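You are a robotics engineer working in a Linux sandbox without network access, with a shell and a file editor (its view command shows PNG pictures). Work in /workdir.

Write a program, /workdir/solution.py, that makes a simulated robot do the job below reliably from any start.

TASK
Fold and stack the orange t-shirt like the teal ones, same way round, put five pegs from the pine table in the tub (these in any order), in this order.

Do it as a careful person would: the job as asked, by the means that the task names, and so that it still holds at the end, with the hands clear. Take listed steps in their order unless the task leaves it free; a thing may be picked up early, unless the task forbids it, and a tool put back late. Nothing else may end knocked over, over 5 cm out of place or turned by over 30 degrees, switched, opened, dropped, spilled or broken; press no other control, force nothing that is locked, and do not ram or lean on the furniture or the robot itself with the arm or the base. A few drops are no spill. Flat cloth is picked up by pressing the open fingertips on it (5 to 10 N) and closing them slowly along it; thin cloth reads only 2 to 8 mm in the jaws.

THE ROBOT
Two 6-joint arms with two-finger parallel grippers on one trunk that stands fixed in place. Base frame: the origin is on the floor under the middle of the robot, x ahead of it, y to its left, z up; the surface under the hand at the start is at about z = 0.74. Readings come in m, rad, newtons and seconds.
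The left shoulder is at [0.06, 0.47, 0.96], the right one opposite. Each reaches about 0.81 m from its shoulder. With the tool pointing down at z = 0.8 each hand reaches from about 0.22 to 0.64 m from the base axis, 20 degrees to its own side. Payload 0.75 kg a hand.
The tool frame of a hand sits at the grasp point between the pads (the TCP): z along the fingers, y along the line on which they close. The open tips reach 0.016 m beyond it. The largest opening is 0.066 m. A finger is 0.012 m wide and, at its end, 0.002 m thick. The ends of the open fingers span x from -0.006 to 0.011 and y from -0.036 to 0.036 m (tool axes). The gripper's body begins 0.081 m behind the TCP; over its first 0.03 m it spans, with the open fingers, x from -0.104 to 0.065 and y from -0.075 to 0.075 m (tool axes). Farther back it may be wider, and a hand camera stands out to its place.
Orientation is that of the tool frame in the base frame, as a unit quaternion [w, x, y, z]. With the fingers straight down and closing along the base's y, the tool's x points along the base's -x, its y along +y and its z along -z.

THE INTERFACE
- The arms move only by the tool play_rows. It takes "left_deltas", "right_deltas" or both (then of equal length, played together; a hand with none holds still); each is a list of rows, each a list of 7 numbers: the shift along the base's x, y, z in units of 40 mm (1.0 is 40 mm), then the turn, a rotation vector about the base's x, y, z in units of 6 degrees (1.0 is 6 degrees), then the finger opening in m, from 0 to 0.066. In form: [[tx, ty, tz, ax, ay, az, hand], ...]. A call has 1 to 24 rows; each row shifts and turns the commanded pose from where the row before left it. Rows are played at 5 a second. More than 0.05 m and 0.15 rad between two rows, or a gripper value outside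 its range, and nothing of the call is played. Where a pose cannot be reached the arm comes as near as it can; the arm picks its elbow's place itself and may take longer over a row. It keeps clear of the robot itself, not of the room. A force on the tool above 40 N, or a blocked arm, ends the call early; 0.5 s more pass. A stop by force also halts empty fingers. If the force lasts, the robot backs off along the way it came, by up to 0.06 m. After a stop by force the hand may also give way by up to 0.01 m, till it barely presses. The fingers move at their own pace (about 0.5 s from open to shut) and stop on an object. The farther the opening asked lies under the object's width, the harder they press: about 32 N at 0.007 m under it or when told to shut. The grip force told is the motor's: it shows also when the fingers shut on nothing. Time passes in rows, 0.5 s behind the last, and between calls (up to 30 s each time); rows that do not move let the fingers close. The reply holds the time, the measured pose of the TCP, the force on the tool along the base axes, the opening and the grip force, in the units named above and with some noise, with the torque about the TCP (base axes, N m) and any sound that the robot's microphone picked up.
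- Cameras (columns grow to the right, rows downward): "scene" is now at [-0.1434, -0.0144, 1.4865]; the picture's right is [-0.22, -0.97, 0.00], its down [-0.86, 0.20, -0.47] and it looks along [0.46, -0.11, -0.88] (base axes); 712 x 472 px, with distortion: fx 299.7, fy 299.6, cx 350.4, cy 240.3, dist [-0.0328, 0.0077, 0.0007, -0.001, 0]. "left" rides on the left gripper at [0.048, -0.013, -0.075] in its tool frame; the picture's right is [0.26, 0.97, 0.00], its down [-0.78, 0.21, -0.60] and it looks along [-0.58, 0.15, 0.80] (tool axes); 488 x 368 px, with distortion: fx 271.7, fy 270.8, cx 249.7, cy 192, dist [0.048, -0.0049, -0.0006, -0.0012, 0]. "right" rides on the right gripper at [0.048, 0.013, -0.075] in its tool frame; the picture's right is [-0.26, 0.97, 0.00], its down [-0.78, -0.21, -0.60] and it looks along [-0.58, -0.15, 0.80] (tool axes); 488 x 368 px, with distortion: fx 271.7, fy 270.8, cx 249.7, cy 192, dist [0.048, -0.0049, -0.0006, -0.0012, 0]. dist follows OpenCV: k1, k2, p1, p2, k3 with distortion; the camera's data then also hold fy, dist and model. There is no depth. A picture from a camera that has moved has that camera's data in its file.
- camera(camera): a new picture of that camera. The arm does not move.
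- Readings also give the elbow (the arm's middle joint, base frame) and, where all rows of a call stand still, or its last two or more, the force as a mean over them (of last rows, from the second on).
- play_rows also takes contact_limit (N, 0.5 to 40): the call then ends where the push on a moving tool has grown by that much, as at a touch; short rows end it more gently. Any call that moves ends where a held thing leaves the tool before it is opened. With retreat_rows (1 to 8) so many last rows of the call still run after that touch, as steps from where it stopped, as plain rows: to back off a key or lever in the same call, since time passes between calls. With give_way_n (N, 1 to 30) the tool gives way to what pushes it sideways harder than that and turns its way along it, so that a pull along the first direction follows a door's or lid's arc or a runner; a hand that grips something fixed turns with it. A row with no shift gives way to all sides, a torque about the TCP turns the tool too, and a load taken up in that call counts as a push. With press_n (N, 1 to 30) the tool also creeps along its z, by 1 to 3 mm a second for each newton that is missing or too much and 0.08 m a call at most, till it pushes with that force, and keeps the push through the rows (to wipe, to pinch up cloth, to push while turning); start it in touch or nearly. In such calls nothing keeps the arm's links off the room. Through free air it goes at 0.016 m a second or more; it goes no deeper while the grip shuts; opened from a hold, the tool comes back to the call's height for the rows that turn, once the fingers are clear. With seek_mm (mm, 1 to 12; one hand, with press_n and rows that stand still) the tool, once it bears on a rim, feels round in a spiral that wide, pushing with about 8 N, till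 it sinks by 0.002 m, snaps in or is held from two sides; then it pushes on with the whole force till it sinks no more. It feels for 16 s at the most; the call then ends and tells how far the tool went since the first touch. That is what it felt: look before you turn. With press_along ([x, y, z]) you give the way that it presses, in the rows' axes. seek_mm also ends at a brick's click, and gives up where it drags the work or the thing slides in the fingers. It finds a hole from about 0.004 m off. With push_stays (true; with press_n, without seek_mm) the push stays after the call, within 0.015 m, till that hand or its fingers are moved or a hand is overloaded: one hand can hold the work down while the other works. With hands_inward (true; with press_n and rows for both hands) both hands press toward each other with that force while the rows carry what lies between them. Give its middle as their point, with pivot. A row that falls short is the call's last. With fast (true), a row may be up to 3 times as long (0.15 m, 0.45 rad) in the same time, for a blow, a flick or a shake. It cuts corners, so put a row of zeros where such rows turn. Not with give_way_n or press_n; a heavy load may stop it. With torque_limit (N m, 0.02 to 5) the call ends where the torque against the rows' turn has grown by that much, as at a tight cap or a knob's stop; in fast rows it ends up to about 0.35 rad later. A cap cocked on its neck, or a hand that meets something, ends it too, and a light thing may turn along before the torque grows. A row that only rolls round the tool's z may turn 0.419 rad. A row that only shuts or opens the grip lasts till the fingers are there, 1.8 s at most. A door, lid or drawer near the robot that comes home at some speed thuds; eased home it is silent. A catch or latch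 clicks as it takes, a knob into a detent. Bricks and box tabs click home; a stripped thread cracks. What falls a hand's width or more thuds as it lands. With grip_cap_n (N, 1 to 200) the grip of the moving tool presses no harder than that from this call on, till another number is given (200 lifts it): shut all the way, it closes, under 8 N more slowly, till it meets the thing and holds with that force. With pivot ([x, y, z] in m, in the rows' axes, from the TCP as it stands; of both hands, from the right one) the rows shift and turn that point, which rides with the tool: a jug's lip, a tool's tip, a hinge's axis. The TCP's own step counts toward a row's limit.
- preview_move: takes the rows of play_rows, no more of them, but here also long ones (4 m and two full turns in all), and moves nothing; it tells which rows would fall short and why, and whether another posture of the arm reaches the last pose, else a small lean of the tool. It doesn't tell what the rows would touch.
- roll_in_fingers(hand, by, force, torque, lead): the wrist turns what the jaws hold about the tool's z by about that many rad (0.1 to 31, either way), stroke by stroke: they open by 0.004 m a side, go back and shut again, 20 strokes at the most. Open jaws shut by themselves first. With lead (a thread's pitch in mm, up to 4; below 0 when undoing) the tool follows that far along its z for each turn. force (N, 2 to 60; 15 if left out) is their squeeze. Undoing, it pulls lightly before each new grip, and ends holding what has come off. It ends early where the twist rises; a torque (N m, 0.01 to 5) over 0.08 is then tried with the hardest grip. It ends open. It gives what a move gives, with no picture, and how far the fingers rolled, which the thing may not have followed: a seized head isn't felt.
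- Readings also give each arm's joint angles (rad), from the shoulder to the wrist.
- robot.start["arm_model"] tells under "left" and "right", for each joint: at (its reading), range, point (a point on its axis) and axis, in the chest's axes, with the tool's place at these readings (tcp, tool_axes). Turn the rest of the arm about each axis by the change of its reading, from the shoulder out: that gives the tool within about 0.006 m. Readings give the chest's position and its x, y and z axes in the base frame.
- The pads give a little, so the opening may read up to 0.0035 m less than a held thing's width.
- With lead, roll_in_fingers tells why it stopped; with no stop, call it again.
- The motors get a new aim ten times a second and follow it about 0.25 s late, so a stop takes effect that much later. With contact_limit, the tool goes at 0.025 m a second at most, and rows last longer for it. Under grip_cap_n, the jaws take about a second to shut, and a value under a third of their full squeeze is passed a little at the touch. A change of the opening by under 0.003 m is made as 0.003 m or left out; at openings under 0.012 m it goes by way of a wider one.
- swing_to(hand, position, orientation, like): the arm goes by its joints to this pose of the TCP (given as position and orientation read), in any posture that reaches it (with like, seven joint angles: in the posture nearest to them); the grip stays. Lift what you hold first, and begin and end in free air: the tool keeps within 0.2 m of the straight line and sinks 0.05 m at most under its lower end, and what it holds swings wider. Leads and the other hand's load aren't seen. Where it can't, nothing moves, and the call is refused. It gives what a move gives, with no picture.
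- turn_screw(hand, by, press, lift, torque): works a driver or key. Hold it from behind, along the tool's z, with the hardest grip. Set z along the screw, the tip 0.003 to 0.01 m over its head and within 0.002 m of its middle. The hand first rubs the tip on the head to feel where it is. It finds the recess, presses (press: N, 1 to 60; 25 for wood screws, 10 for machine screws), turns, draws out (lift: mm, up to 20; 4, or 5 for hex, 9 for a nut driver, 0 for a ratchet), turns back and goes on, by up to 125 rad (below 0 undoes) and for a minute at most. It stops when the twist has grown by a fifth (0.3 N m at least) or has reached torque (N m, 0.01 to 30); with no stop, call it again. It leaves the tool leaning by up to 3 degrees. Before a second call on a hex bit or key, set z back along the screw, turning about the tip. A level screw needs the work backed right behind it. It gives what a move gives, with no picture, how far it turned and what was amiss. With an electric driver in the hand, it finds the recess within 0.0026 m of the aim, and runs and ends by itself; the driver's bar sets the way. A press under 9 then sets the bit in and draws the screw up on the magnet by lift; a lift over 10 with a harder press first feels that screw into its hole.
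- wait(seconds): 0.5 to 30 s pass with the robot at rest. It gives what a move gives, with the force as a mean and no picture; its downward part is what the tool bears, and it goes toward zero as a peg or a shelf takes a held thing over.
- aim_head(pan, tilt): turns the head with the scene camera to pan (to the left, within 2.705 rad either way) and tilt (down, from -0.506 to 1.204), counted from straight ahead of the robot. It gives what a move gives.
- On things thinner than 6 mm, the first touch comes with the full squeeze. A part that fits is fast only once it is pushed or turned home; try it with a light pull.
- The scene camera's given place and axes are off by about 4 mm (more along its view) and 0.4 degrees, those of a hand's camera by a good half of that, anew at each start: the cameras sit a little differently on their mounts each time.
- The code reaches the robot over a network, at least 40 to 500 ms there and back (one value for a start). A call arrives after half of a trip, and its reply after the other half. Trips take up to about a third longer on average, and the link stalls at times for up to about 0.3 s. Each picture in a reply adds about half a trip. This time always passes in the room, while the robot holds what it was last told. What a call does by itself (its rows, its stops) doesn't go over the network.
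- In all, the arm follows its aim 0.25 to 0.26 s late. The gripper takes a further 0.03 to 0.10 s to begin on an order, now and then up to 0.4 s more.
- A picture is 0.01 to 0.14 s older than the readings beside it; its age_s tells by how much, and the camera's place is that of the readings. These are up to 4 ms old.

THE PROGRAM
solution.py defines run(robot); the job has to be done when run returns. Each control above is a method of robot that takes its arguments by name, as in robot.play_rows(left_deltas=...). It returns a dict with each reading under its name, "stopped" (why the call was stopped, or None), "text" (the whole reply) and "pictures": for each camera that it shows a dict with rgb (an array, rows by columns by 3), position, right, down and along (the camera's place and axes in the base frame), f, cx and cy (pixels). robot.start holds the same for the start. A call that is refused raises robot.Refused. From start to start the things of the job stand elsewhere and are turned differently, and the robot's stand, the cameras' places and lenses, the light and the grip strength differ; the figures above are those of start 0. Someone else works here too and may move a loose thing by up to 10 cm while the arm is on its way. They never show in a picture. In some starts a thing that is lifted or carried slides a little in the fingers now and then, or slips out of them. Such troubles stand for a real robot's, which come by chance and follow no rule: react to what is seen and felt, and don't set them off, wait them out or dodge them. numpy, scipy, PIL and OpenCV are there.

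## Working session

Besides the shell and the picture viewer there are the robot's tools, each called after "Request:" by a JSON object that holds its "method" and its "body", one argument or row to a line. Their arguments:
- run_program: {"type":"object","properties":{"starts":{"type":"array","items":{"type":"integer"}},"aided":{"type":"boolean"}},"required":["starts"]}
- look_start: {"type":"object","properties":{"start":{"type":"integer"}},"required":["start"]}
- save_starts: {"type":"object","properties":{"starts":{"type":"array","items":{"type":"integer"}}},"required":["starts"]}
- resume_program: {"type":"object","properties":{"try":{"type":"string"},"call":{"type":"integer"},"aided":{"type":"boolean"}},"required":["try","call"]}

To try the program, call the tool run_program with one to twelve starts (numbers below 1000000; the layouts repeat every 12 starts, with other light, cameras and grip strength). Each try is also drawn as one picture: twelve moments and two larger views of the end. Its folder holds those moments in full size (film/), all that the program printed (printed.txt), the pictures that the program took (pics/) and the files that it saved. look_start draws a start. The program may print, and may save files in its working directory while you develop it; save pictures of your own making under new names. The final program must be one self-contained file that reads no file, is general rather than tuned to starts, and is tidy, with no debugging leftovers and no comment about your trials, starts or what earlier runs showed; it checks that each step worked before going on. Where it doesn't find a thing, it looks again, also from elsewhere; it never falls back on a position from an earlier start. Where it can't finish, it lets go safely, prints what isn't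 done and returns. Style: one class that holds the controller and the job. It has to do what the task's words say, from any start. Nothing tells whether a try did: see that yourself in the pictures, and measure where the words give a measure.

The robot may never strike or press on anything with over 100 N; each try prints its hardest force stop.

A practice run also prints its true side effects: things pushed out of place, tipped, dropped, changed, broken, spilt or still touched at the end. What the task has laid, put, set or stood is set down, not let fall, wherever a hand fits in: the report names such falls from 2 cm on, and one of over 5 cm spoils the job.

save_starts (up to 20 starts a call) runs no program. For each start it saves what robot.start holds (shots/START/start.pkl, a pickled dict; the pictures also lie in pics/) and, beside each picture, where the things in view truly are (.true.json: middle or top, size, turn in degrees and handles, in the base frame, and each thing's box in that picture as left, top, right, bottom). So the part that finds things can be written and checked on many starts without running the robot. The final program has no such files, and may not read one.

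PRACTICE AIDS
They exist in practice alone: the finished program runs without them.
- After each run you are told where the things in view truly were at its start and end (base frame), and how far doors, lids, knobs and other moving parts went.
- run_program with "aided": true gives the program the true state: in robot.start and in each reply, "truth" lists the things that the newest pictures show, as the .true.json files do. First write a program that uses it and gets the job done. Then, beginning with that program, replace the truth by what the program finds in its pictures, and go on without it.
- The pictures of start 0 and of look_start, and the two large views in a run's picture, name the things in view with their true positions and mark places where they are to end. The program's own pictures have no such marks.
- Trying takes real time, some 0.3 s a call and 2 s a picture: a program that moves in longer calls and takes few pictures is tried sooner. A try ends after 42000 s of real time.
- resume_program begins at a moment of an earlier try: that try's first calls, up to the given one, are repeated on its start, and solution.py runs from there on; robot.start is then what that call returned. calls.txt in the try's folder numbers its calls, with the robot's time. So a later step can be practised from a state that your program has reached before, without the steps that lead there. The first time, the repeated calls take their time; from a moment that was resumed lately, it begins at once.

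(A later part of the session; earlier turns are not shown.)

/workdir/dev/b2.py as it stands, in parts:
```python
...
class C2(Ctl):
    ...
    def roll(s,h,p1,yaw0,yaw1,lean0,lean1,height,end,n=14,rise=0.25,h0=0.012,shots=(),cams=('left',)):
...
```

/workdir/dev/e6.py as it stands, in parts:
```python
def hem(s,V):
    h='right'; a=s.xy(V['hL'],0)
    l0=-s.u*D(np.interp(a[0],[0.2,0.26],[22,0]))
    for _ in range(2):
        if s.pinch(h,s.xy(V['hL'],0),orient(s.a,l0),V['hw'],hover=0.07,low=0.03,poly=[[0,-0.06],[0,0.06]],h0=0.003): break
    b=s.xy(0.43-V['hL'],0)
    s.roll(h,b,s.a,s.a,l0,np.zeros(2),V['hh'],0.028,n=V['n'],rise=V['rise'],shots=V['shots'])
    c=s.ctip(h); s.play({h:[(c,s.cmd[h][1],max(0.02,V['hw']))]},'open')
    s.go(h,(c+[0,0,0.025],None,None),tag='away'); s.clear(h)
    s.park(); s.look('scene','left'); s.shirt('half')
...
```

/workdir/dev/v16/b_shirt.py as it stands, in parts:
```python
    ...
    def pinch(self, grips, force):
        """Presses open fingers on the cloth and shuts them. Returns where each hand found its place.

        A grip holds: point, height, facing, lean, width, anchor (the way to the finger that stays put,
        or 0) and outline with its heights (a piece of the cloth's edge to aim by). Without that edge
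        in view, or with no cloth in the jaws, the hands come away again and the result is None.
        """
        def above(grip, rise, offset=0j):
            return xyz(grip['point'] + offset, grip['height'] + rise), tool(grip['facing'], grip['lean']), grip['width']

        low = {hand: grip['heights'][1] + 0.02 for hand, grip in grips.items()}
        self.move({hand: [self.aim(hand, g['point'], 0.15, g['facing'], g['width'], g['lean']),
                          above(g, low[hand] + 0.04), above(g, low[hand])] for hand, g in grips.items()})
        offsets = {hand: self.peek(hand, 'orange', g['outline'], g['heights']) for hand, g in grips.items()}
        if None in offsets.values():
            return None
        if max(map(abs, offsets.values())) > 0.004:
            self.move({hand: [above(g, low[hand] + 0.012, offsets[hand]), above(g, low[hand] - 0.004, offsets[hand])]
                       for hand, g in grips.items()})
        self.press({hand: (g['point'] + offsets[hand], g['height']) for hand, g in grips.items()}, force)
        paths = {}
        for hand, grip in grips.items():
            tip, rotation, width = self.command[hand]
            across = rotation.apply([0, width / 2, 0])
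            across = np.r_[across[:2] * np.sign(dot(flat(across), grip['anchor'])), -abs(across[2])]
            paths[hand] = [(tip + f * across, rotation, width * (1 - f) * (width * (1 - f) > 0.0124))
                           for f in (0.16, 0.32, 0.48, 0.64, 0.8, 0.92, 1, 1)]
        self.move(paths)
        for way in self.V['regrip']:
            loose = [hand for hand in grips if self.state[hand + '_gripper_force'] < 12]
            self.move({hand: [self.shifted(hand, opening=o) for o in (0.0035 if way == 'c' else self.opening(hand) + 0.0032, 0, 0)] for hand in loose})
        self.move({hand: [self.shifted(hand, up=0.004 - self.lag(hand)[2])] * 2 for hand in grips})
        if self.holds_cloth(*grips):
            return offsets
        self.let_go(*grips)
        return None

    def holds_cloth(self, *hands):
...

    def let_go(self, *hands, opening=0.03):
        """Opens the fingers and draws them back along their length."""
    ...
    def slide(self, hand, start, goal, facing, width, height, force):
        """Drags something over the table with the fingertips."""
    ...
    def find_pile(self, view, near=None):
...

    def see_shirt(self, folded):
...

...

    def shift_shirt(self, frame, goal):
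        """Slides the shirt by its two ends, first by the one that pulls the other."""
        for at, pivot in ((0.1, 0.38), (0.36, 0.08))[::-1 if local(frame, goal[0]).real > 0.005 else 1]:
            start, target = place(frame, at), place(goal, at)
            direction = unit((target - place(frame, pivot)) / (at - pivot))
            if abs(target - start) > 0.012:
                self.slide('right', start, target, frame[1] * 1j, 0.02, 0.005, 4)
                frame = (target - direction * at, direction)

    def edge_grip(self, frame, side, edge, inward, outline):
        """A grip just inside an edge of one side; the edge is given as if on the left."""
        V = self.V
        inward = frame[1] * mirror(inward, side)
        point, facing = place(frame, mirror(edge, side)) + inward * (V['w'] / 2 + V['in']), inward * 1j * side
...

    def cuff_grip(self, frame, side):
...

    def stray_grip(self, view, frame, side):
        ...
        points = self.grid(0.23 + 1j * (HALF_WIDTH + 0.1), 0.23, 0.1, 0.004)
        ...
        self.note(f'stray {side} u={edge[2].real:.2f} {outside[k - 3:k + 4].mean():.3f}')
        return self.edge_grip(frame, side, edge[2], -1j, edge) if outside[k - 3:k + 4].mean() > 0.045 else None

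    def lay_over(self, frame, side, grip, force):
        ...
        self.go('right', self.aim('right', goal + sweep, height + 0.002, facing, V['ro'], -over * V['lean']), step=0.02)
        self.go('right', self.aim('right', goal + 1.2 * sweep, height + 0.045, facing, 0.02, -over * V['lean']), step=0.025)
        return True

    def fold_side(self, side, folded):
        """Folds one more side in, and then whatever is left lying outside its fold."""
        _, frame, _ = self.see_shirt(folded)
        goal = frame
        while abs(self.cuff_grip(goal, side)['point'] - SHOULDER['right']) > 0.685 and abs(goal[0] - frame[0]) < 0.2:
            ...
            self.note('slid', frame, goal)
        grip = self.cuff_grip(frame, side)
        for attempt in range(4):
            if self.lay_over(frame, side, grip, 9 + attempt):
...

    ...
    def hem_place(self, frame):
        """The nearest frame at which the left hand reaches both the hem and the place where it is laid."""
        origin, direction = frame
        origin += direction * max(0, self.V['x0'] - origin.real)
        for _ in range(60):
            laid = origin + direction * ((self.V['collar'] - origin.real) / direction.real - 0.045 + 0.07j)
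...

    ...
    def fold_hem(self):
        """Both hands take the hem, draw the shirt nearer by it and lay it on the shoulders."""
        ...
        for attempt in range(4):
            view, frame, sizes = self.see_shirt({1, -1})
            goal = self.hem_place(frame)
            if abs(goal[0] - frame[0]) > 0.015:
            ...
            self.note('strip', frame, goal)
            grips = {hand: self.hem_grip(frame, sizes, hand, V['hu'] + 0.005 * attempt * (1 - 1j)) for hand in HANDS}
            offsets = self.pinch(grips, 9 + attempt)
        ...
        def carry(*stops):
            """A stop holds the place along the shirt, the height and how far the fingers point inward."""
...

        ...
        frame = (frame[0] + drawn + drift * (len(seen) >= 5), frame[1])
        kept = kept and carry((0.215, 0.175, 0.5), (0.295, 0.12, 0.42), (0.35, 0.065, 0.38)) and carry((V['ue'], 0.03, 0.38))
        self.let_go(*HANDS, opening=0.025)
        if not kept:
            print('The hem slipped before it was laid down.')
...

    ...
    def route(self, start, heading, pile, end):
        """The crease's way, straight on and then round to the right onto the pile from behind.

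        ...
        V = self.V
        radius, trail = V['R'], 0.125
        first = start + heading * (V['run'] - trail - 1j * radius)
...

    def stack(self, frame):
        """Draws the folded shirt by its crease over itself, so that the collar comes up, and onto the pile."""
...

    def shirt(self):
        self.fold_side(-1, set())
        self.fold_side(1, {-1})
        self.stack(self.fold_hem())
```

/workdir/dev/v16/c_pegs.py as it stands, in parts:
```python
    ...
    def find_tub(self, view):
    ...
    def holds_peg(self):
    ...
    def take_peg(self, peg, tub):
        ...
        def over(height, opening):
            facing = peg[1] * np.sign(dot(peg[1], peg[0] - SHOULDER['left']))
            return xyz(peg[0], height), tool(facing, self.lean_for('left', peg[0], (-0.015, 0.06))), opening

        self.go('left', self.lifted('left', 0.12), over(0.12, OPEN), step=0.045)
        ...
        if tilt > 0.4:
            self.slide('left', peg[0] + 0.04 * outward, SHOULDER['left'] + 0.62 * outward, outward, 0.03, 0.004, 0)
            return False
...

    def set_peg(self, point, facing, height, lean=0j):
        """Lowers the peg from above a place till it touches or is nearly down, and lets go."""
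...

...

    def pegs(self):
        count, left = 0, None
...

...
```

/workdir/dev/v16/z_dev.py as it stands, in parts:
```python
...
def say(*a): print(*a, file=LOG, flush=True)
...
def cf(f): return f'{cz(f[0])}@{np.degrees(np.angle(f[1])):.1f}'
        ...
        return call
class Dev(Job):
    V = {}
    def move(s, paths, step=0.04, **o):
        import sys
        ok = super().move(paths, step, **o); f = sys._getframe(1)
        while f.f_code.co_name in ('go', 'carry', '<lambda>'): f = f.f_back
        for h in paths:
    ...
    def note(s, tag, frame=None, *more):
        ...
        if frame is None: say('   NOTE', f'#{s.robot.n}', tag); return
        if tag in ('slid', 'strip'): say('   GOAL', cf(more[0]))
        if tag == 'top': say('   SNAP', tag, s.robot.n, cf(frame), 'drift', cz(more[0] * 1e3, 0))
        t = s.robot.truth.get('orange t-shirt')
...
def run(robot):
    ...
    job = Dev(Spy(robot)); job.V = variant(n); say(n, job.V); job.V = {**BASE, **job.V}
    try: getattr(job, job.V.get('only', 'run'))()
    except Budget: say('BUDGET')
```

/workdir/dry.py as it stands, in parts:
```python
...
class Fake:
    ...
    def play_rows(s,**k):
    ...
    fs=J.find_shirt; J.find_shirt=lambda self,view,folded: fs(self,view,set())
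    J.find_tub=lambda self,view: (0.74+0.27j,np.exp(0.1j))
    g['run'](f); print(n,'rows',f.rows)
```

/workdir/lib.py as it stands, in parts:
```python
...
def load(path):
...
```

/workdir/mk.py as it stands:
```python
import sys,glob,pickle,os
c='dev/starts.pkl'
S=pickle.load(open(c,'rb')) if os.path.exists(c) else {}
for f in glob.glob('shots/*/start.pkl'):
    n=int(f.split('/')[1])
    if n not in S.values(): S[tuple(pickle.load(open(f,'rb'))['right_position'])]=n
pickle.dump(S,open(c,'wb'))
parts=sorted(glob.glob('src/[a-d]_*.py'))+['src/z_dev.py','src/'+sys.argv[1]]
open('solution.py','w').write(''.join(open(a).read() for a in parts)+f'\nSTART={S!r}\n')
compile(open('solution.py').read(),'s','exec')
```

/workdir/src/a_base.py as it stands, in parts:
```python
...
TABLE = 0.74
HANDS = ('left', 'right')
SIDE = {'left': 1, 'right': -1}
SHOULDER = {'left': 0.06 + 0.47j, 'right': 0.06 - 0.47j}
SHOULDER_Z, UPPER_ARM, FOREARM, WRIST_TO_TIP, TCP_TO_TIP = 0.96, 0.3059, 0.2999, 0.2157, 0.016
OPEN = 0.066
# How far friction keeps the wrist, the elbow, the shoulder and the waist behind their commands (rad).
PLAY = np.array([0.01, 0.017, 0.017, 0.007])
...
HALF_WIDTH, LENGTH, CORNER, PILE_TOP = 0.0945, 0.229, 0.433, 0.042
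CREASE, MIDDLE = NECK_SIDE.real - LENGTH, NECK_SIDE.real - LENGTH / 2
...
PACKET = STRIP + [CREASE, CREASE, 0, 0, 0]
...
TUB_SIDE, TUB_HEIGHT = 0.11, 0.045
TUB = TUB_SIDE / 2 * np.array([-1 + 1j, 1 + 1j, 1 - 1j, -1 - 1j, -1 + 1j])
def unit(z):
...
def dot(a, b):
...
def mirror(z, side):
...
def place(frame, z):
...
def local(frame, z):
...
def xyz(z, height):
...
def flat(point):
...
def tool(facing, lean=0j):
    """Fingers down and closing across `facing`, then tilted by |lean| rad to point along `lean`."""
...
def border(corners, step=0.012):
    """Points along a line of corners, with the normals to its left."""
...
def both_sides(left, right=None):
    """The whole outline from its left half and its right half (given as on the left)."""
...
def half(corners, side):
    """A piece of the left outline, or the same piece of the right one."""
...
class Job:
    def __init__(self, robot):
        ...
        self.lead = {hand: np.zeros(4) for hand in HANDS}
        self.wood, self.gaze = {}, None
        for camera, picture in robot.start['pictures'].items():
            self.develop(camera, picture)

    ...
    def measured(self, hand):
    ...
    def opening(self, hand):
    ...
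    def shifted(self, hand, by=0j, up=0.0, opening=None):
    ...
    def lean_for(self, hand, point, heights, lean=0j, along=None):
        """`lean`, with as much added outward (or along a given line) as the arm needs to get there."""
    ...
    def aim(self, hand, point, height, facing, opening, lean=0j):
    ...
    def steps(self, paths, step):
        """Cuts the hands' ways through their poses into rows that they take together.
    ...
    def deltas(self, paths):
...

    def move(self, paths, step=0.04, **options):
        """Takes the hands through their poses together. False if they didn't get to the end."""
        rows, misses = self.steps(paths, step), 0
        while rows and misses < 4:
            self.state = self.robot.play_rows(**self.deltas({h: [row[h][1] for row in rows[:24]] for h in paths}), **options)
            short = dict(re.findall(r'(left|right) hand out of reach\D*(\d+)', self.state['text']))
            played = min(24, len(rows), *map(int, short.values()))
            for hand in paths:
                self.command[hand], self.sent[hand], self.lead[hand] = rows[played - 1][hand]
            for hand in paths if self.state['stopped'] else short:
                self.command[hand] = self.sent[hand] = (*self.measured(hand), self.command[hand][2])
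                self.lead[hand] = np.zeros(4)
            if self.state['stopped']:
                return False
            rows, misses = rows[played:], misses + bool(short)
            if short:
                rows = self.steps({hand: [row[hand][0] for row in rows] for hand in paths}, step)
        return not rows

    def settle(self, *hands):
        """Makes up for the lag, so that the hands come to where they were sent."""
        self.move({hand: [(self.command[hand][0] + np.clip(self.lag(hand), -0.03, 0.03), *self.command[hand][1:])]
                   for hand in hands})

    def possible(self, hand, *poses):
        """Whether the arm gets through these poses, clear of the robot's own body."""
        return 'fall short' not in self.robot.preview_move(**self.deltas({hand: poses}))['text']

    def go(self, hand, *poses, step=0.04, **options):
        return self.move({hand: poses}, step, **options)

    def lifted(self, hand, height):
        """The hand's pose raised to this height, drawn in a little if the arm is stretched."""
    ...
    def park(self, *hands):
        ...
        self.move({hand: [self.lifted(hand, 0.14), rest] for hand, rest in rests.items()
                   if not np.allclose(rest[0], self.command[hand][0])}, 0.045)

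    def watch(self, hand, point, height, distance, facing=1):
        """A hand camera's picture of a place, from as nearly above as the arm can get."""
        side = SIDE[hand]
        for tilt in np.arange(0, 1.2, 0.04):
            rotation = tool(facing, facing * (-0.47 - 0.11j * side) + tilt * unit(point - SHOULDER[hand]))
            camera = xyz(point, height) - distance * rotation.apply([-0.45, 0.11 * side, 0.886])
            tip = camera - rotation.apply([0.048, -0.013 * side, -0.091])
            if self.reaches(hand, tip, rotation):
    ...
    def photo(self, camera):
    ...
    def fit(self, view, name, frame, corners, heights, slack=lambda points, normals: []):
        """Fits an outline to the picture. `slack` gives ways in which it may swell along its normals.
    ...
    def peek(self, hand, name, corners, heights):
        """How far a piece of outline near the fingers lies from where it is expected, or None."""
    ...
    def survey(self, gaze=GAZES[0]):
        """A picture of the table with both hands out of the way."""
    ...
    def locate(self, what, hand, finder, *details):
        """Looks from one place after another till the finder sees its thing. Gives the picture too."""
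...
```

```bash
cd /workdir; cat > ed.py <<'E'
def edit(path, *pairs):
    s=open(path).read()
    for a,b in zip(pairs[::2],pairs[1::2]):
        if isinstance(a,tuple):
            assert s.count(a[0])==1,(s.count(a[0]),a[0]); i=s.index(a[0]); k=s.index(a[1],i+1) if a[1] else len(s); s=s[:i]+b+s[k:]
        else:
            assert s.count(a)==1,(s.count(a),a); s=s.replace(a,b)
    open(path,'w').write(s)
E
python3 - <<'E'
from ed import edit
edit('src/a_base.py',
"        self.wood, self.gaze = {}, None\n","        self.wood, self.gaze, self.adrift = {}, None, set()\n",
("    def move(self, paths","    def go(self"),'''    def move(self, paths, step=0.04, **options):
        """Takes the hands through their poses together. False if they didn't get to the end."""
        rows, misses = self.steps(paths, step), 0
        while rows and misses < 4:
            self.state = self.robot.play_rows(**self.deltas({h: [row[h][1] for row in rows[:24]] for h in paths}), **options)
            short = re.findall(r'(left|right) hand out of reach\\D*(\\d+)(?:.*?short by ([\\d.]+) m)?', self.state['text'])
            played = min(24, len(rows), *(int(row) for _, row, _ in short))
            for hand in paths:
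                self.command[hand], self.sent[hand], self.lead[hand] = rows[played - 1][hand]
                if self.state['stopped']:
                    tip, rotation = self.measured(hand)
                    self.start_anew(hand, tip + [0, 0, 0.008], rotation)
            if self.state['stopped']:
                return False
            for hand, _, gap in short:
                tip, rotation, _ = self.sent[hand]
                back = self.measured(hand)[0] - tip
                self.start_anew(hand, tip + back * min(1, float(gap or 1) / np.linalg.norm(back)), rotation)
            rows, misses = rows[played:], misses + bool(short)
            if short:
                rows = self.steps({hand: [row[hand][0] for row in rows] for hand in paths}, step)
        return not rows

    def start_anew(self, hand, tip, rotation):
        """Takes this for the arm's command after a move that was cut short; `park` makes it exact again."""
        self.command[hand] = self.sent[hand] = (tip, rotation, self.command[hand][2])
        self.lead[hand] = np.zeros(4)
        self.adrift.add(hand)

''',
"""                   if not np.allclose(rest[0], self.command[hand][0])}, 0.045)
""","""                   if not np.allclose(rest[0], self.command[hand][0])}, 0.045)
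        for hand in self.adrift & set(hands):
            tip, rotation, _ = rests[hand]
            self.state = self.robot.swing_to(hand=hand, position=(tip - rotation.apply([0, 0, TCP_TO_TIP])).tolist(),
                                             orientation=np.roll(rotation.as_quat(), 1).tolist(),
                                             like=list(self.state[hand + '_joint angles']))
            self.start_anew(hand, tip, rotation)
            self.adrift.remove(hand)
""")
edit('src/b_shirt.py',
("        self.move({hand: [self.aim(hand, g['point'], 0.15","        offsets = {hand: self.peek"),
'''        if not self.move({hand: [self.aim(hand, g['point'], 0.15, g['facing'], g['width'], g['lean']),
                                 above(g, low[hand] + 0.04), above(g, low[hand])] for hand, g in grips.items()}):
            return None
''',
"low = {hand: grip['heights'][1] + 0.02 for","low = {hand: grip['heights'][1] - grip['height'] + 0.024 for",
("        for way in self.V['regrip']:","        self.move({hand: [self.shifted(hand, up=0.004"),
'''        for _ in range(2):
            self.move({hand: [self.shifted(hand, opening=width) for width in (self.opening(hand) + 0.0032, 0, 0)]
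                       for hand in grips if self.state[hand + '_gripper_force'] < 16})
''',
("    def shift_shirt(self","    def edge_grip"),
'''    def bring_shirt(self, folded, best_place):
        """Slides the shirt by its two ends till it lies where `best_place` wants it, and tells how it lies."""
        for attempt in range(4):
            view, frame, sizes = self.see_shirt(folded)
            goal = best_place(frame)
            ends = ((0.1, 0.38, 0.002), (0.36, 0.08, 0.008))[::-1 if local(frame, goal[0]).real > 0.005 else 1]
            self.note('goal', frame, goal)
            if attempt == 3 or all(abs(place(goal, at) - place(frame, at)) < 0.016 for at, _, _ in ends):
                return view, frame, sizes
            for at, pivot, height in ends:
                start, target = place(frame, at), place(goal, at)
                if abs(target - start) > 0.01:
                    self.slide('right', start, target, frame[1] * 1j, 0.02, height, 7)
                    direction = unit((target - place(frame, pivot)) / (at - pivot))
                    frame = (target - direction * at, direction)

''',
"outside[k - 3:k + 4].mean() > 0.045 else","outside[k - 3:k + 4].mean() > 0.032 else",
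"""        self.go('right', self.aim('right', goal + 1.2 * sweep, height + 0.045, facing, 0.02, -over * V['lean']), step=0.025)
""","""        self.go('right', *[self.aim('right', goal + sweep + over * on, height + rise, facing, width, -over * V['lean'])
                           for on, rise, width in ((0.008, 0.012, 0.03), (0.016, 0.024, 0.05), (0.02, 0.07, 0.05))], step=0.025)
""",
("        _, frame, _ = self.see_shirt(folded)\n        goal = frame","        grip = self.cuff_grip(frame, side)\n"),
'''        def cuff_in_reach(frame):
            for _ in range(40):
                if abs(self.cuff_grip(frame, side)['point'] - SHOULDER['right']) > 0.685:
                    frame = (frame[0] - (0.005 if frame[0].real > 0.255 else 0.005j), frame[1])
            return frame

        _, frame, _ = self.bring_shirt(folded, cuff_in_reach)
''',
("        origin, direction = frame\n        origin += direction","        for _ in range(60):"),
'''        direction = np.exp(1j * np.clip(np.angle(frame[1]), 0, 0.16))
        origin = place(frame, 0.36) - 0.36 * direction
        origin += direction * max(0, self.V['x0'] - place((origin, direction), 0.09j).real)
''',
("            view, frame, sizes = self.see_shirt({1, -1})\n            goal = self.hem_place","            grips = {hand: self.hem_grip"),
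'''            view, frame, sizes = self.bring_shirt({1, -1}, self.hem_place)
            self.note('strip', frame)
''',
"carry((V['ue'], 0.03, 0.38))","carry((V['ue'] - 0.005 * attempt, 0.03, 0.38))",
"""        self.let_go(*HANDS, opening=0.025)
""","""        if V['hs']:
            self.move({hand: [self.shifted(hand, opening=0.013)] for hand in HANDS})
            self.move({hand: [self.aim(hand, flat(self.command[hand][0]) + V['hs'] * frame[1], self.command[hand][0][2] - TABLE, frame[1], 0.013, -0.38j * SIDE[hand] * frame[1])] for hand in HANDS}, 0.02)
        self.let_go(*HANDS, opening=0.025)
""",
"radius, trail = V['R'], 0.125","radius, trail = V['R'], V['trail']",
("    def stack(self, frame):","    def shirt(self):"),
'''    def sight_crease(self, name, frame, sizes, facing, heights):
        """How far from where it is expected the right hand finds a crease, looking down on each end of it."""
        corner, offsets = CREASE - sizes[1] + 1j * (HALF_WIDTH + sizes[0]), []
        self.go('right', self.lifted('right', 0.12))
        for side in (-1, 1):
            point = place(frame, mirror(corner + 0.012, side))
            self.go('right', *[self.aim('right', point, heights[1] + rise, facing, OPEN) for rise in (0.08, 0.035)], step=0.045)
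            offsets.append(self.peek('right', name, place(frame, half([corner - 0.05j, corner, corner + 0.06], side)), heights))
        return np.mean([offset or 0j for offset in offsets])

    def grip_crease(self, frame, sizes, facing, base, attempt):
        """Pinches the middle of the crease and lifts it. Gives how far along `facing` from it the hand is, or None."""
        heights = (base + 0.008, base + 0.025)
        middle = CREASE - sizes[1] + 1j * (self.sight_crease('orange', frame, sizes, facing, heights) / frame[1]).imag
        point = place(frame, middle + 0.01 + 0.004 * attempt)
        grip = dict(point=point, height=base + 0.004, facing=facing, width=0.05, anchor=0j, heights=heights,
                    lean=self.lean_for('right', point, (-0.015, 0.08)), outline=place(frame, middle + np.array([-0.06j, 0.06j])))
        if not self.pinch({'right': grip}, 10 + attempt):
            return None
        aside = dot(flat(self.measured('right')[0]) - point, facing)
        if self.go('right', self.lifted('right', base + 0.025), step=0.02) and self.holds_cloth('right'):
            return aside
        self.let_go('right')
        return None

    def tow(self, way, start, end):
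        """Draws the held crease along a stretch of its way. False if it is lost."""
        points, headings, gone = way
        (flip, turn, climb), run, total = self.V['uh'], self.V['run'], gone[-1]
        heights = ([0, 0.04, 0.1, run, run + 0.08, total - 0.48, total - 0.36, total - 0.12, total],
                   [0.06, 0.085, flip, flip, turn, turn, climb, climb, self.V['eh']])
        lag = flat(np.clip(self.lag('right'), -0.01, 0.01))
        path = [self.aim('right', np.interp(d, gone, points) + lag, np.interp(d, *heights), 1j * np.interp(d, gone, headings), 0)
                for d in np.linspace(start, end, int((end - start) / 0.03) + 2)[1:]]
        return self.go('right', *path, step=0.047) and self.holds_cloth('right')

    def stack(self, frame):
        """Draws the folded shirt by its crease over itself, so that the collar comes up, and onto the pile."""
        V, done, base = self.V, 0.0, 0.0
        for attempt in range(4):
            view, (frame, sizes) = self.locate('the folded shirt', 'right', self.find_packet, frame, base)
            if not done:
                pile, pile_sizes = self.find_pile(view) or self.locate('the teal pile', 'right', self.find_pile)[1]
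                self.note('packet', frame, pile)
                offset = self.sight_crease('teal', pile, pile_sizes, -1j * pile[1], (0.008, 0.034))
            heading = -frame[1] if done else frame[1]
            aside = self.grip_crease(frame, sizes, 1j * heading, base, attempt)
            if aside is None:
                continue
            if not done:
                end = place(pile, CREASE - sizes[1] - pile_sizes[1] + V['eu'] - 1j * aside) + offset
                self.note(f'aside {aside:.3f} end {local(pile, end):.3f}')
                points, headings, gone = self.route(flat(self.command['right'][0]), heading, pile, end)
                self.go('right', self.shifted('right', -V['back'] * heading, 0.035))
            for stage, until in enumerate((V['run'], gone[21], gone[-1] - 0.13, gone[-1])):
                if until > done and not self.tow((points, headings, gone), done, until):
                    break
                done = max(done, until)
                self.note('carry')
                now = stage == 1 and self.find_pile(self.photo('scene'), pile)
                if now and abs(place(now[0], MIDDLE) - place(pile, MIDDLE)) > 0.02:
                    share = np.clip((gone - done) / 0.15, 0, 1)
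                    points = points + share * (place(now[0], local(pile, points)) - points)
                    headings, pile = headings * (now[0][1] / pile[1]) ** share, now[0]
            self.let_go('right', opening=0.035)
            if done == gone[-1]:
                return pile
            distances = np.arange(0, gone[-1], 0.01)
            lost = distances[np.argmin(np.abs(np.interp(distances, gone, points) - flat(self.command['right'][0])))]
            if lost > 0.2:
                done, direction, crease = lost, -unit(np.interp(lost, gone, headings)), np.interp(lost, gone, points)
                frame, base = (crease - CREASE * direction, direction), PILE_TOP * (lost > gone[-1] - LENGTH)
        raise RuntimeError('the folded shirt could not be brought onto the pile')

    def check_stack(self, pile):
        frame, sizes, match = self.fit(self.survey(), 'orange', pile, both_sides(PACKET), (0.05, 0.058), packet_slack)
        error = local(pile, place(frame, MIDDLE)) - MIDDLE
        self.note(f'stacked {error:.3f} {np.round(sizes, 3)} {np.degrees(np.angle(frame[1] / pile[1])):.1f} {match:.2f}')
        self.note('end', pile)
        if match < 0.25 or abs(error) > 0.03:
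            raise RuntimeError('the shirt does not lie square on the pile')

''',
"        self.stack(self.fold_hem())\n","        self.check_stack(self.stack(self.fold_hem()))\n")
edit('src/c_pegs.py',
"            return xyz(peg[0], height), tool(facing, self.lean_for('left', peg[0], (-0.015, 0.06))), opening\n",
"""            clear_of_trunk = np.interp(peg[0].real, [0.2, 0.25], [-0.35, 0]) + 0j
            return xyz(peg[0], height), tool(facing, self.lean_for('left', peg[0], (-0.015, 0.06), clear_of_trunk)), opening
""",
"peg[0] + 0.04 * outward","peg[0] + 0.028 * outward",
("    def set_peg(self","    def pegs(self):"),
'''    def set_peg(self, centre, outward, facing, count):
        """Lowers the peg into its place in the tub till it touches or the fingers are at the rim, and lets go."""
        slot, height = ((0.026, 0.014), (0.002, 0.014), (-0.016, 0.018), (0.022, 0.028), (0.0, 0.028))[count]
        point = centre + outward * slot
        lean = self.lean_for('left', point, (0.0, 0.09), 0.25 * outward * (slot > 0.01))
        rotation, tilt = tool(facing, lean), dot(lean, outward)
        room = TUB_SIDE / 2 + slot - 0.012 * np.cos(tilt)
        height = max(height, TUB_HEIGHT - room / np.tan(tilt + FINGER_WEDGE) + 0.012 * np.sin(tilt) + self.V['th'])
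        if not self.go('left', *[(xyz(point, h), rotation, 0) for h in (0.095, 0.065)]):
            return False
        for h in (height + 0.015, height):
            push = self.state['left_contact_force'][2]
            self.go('left', (xyz(point, h) + self.lag('left') * [0.5, 0.5, 1], rotation, 0), step=0.02)
            if self.state['stopped'] or self.state['left_contact_force'][2] > max(push, 4) + 3:
                break
        self.go('left', self.shifted('left', opening=self.opening('left') + 0.008))
        self.go('left', self.shifted('left', 0.008 * unit(point - SHOULDER['left']), 0.085), step=0.025)
        return True

    def store_peg(self, tub, count):
        """Sets the held peg into the tub beside or on those that are there. False if it didn't."""
        for attempt in range(3):
            outward = tub[1] * 1j ** round(np.angle((tub[0] - SHOULDER['left']) / tub[1]) / (np.pi / 2))
            facing = max(1j * outward, -1j * outward, key=lambda way: dot(way, tub[0] - SHOULDER['left']))
            self.go('left', self.aim('left', tub[0] + 0.055 * facing - 0.02 * outward, 0.105, facing, 0, 0.25 * outward), step=0.045)
            if not self.holds_peg():
                return False
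            offset, seen = self.offset(self.photo('left'), 'white', *border(place((tub[0], facing), TUB[:4]), 0.005), (0.0, TUB_HEIGHT), 0.035)
            ahead = (dot(seen, facing) > 0.7).sum()
            self.note(f'tub {np.round(offset * 1000)} {ahead} {len(seen) - ahead}')
            sure = min(ahead, len(seen) - ahead) >= 5
            if (sure or attempt) and self.set_peg(tub[0] + offset * sure, outward, facing, count):
                return True
            self.go('left', self.lifted('left', 0.1), self.aim('left', 0.3 + 0.5j, 0.1, 1, 0), step=0.045)
            tub = self.find_tub(self.photo('scene')) or tub
        raise RuntimeError('a peg could not be set into the tub')

''')
edit('src/a_base.py',"OPEN = 0.066\n","OPEN, FINGER_WEDGE = 0.066, 0.37\n")
edit('src/z_dev.py',"        if tag in ('slid', 'strip'): say('   GOAL', cf(more[0]))\n","        if tag == 'goal': say('   GOAL', cf(more[0])); return\n",
"    try: getattr","    job.adrift.add('left')\n    try: getattr",
"class Dev(Job):\n    V = {}\n","""class Dev(Job):
    V = {}
    def park(s, *hands):
        a = s.adrift & set(hands); super().park(*hands)
        for h in a: say('   SWING', h, np.round(s.lag(h) * 1e3), s.state[h + '_joint angles'], s.state['stopped'])
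""")
E
cat > src/v17.py <<'E'
BASE = {'w': 0.036, 'in': 0.0, **dict(line=0.098, du=0.016, H=(0.055, 0.06), bow=(0, -0.012), end=(0.027, 0.028), lean=0.61, ro=0.012, sweep=0.04, sdir=0.3,
        hw=0.05, hL=0.035, hu=0.012, collar=0.49, hx=0.2, top=0.228, tl=0.84, ue=0.365, x0=0.243, comp=1, hs=0,
        run=0.35, R=0.11, trail=0.1, straight=0.16, uh=(0.11, 0.095, 0.11), eu=-0.002, eh=0.062, back=0.0, th=0)}
def variant(n):
    k = (n or 0) % 12; V = {}
    if k % 2: V.update(hs=0.04)
    if k % 4 >= 2: V.update(back=0.02, th=-0.004)
    return V
E
python3 mk.py v17.py; python3 -c "
import pickle; print([k for k in pickle.load(open('shots/0/start.pkl','rb'))])"; grep -h "scene teal" runs/016*/log.txt | cut -c28-; sed -i 's/J.find_tub=lambda/J.check_stack=lambda *a: None; J.find_tub=lambda/' dry.py; time python3 dry.py 0,3,4,9
```

```text
['stopped', 'text', 'time_s', 'left_position', 'left_orientation', 'left_contact_force', 'left_torque', 'left_opening', 'left_gripper_force', 'left_joint angles', 'left_elbow', 'right_position', 'right_orientation', 'right_contact_force', 'right_torque', 'right_opening', 'right_gripper_force', 'right_joint angles', 'right_elbow', 'chest position', 'chest axes', 'head pan, tilt', 'pictures', 'arm_model']
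11,-0.602)@-1.1 mid (0.348,-0.609) [-7.0, -6.0] 0.92 0.79
030,-0.706)@7.9 mid (0.365,-0.660) [-5.0, -5.0] 0.94 0.85
34,-0.580)@2.2 mid (0.371,-0.567) [-5.0, -5.0] 0.93 0.89
76,-0.668)@13.1 mid (0.404,-0.592) [-7.0, -5.0] 0.92 0.77
28,-0.518)@2.6 mid (0.365,-0.503) [-6.0, -6.0] 0.91 0.87
52,-0.471)@-10.5 mid (0.484,-0.532) [-7.0, -7.0] 0.91 0.81
05,-0.379)@-3.8 mid (0.341,-0.402) [-5.0, -14.0] 0.91 0.71
34,-0.502)@-4.4 mid (0.370,-0.528) [-5.0, -4.0] 0.93 0.68
05,-0.498)@0.1 mid (0.343,-0.498) [-8.0, -16.0] 0.92 0.56
19,-0.599)@-8.0 mid (0.354,-0.647) [-7.0, -8.0] 0.90 0.77
44,-0.742)@16.8 mid (0.367,-0.644) [-4.0, -4.0] 0.95 0.82
62,-0.499)@10.0 mid (0.394,-0.441) [-8.0, -8.0] 0.88 0.84
0 rows 1234
Not done: putting five pegs in the tub; only 0 pegs are in the tub.
3 rows 1293
   reach right [0.487 0.143 0.894] 0.602 pinch lay_over
   reach right [0.487 0.146 0.863] 0.603 pinch lay_over
   reach right [0.485 0.143 0.822] 0.607 pinch lay_over
   reach right [0.485 0.144 0.811] 0.609 pinch lay_over
   reach right [0.485 0.147 0.774] 0.611 pinch lay_over
   reach right [0.491 0.143 0.762] 0.612 press pinch
   reach right [0.496 0.139 0.752] 0.614 press pinch
   reach right [0.497 0.139 0.745] 0.614 press pinch
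   reach right [0.499 0.136 0.745] 0.613 pinch lay_over
   reach right [0.5   0.134 0.745] 0.612 pinch lay_over
   reach right [0.502 0.132 0.745] 0.611 pinch lay_over
   reach right [0.503 0.129 0.745] 0.61 pinch lay_over
   reach right [0.505 0.127 0.745] 0.609 pinch lay_over
   reach right [0.506 0.125 0.745] 0.608 pinch lay_over
   reach right [0.507 0.124 0.745] 0.607 pinch lay_over
   reach right [0.507 0.124 0.745] 0.607 pinch lay_over
   reach right [0.507 0.124 0.745] 0.607 pinch lay_over
   reach right [0.507 0.124 0.745] 0.607 pinch lay_over
   reach right [0.507 0.124 0.745] 0.607 pinch lay_over
   reach right [0.507 0.124 0.745] 0.607 pinch lay_over
   reach right [0.507 0.124 0.745] 0.607 pinch lay_over
   reach right [0.507 0.124 0.745] 0.607 pinch lay_over
   reach right [0.507 0.124 0.746] 0.607 pinch lay_over
   reach right [0.507 0.124 0.746] 0.607 pinch lay_over
   reach right [0.508 0.125 0.775] 0.605 go lay_over
   reach right [0.508 0.118 0.782] 0.593 go lay_over
4 rows 1444
   reach right [0.29  0.004 1.049] 0.604 park park
   reach right [0.474 0.152 0.863] 0.6 pinch lay_over
   reach right [0.471 0.149 0.822] 0.605 pinch lay_over
   reach right [0.471 0.149 0.811] 0.607 pinch lay_over
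   reach right [0.471 0.152 0.774] 0.609 pinch lay_over
   reach right [0.477 0.148 0.762] 0.61 press pinch
   reach right [0.482 0.145 0.752] 0.611 press pinch
   reach right [0.483 0.145 0.745] 0.612 press pinch
   reach right [0.485 0.142 0.745] 0.611 pinch lay_over
   reach right [0.486 0.14  0.745] 0.61 pinch lay_over
   reach right [0.488 0.137 0.745] 0.608 pinch lay_over
   reach right [0.49  0.135 0.745] 0.607 pinch lay_over
   reach right [0.491 0.133 0.745] 0.606 pinch lay_over
   reach right [0.493 0.132 0.756] 0.605 pinch lay_over
   reach right [0.494 0.131 0.756] 0.604 pinch lay_over
   reach right [0.494 0.131 0.756] 0.604 pinch lay_over
   reach right [0.494 0.131 0.756] 0.604 pinch lay_over
   reach right [0.494 0.131 0.756] 0.604 pinch lay_over
   reach right [0.494 0.131 0.756] 0.604 pinch lay_over
   reach right [0.494 0.131 0.756] 0.604 pinch lay_over
   reach right [0.494 0.131 0.756] 0.604 pinch lay_over
   reach right [0.494 0.131 0.756] 0.604 pinch lay_over
   reach right [0.494 0.131 0.766] 0.603 pinch lay_over
   reach right [0.494 0.131 0.766] 0.603 pinch lay_over
   reach right [0.494 0.13  0.775] 0.602 go lay_over
   reach right [0.495 0.123 0.782] 0.59 go lay_over
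Not done: putting five pegs in the tub; only 0 pegs are in the tub.
9 rows 1227
real	0m11.685s
user	0m11.490s
sys	0m0.419s
```

```bash
cd /workdir; sed -i 's/eu=-0.002/eu=0.005/' src/v17.py; python3 mk.py v17.py
```

```text
(no output)
```

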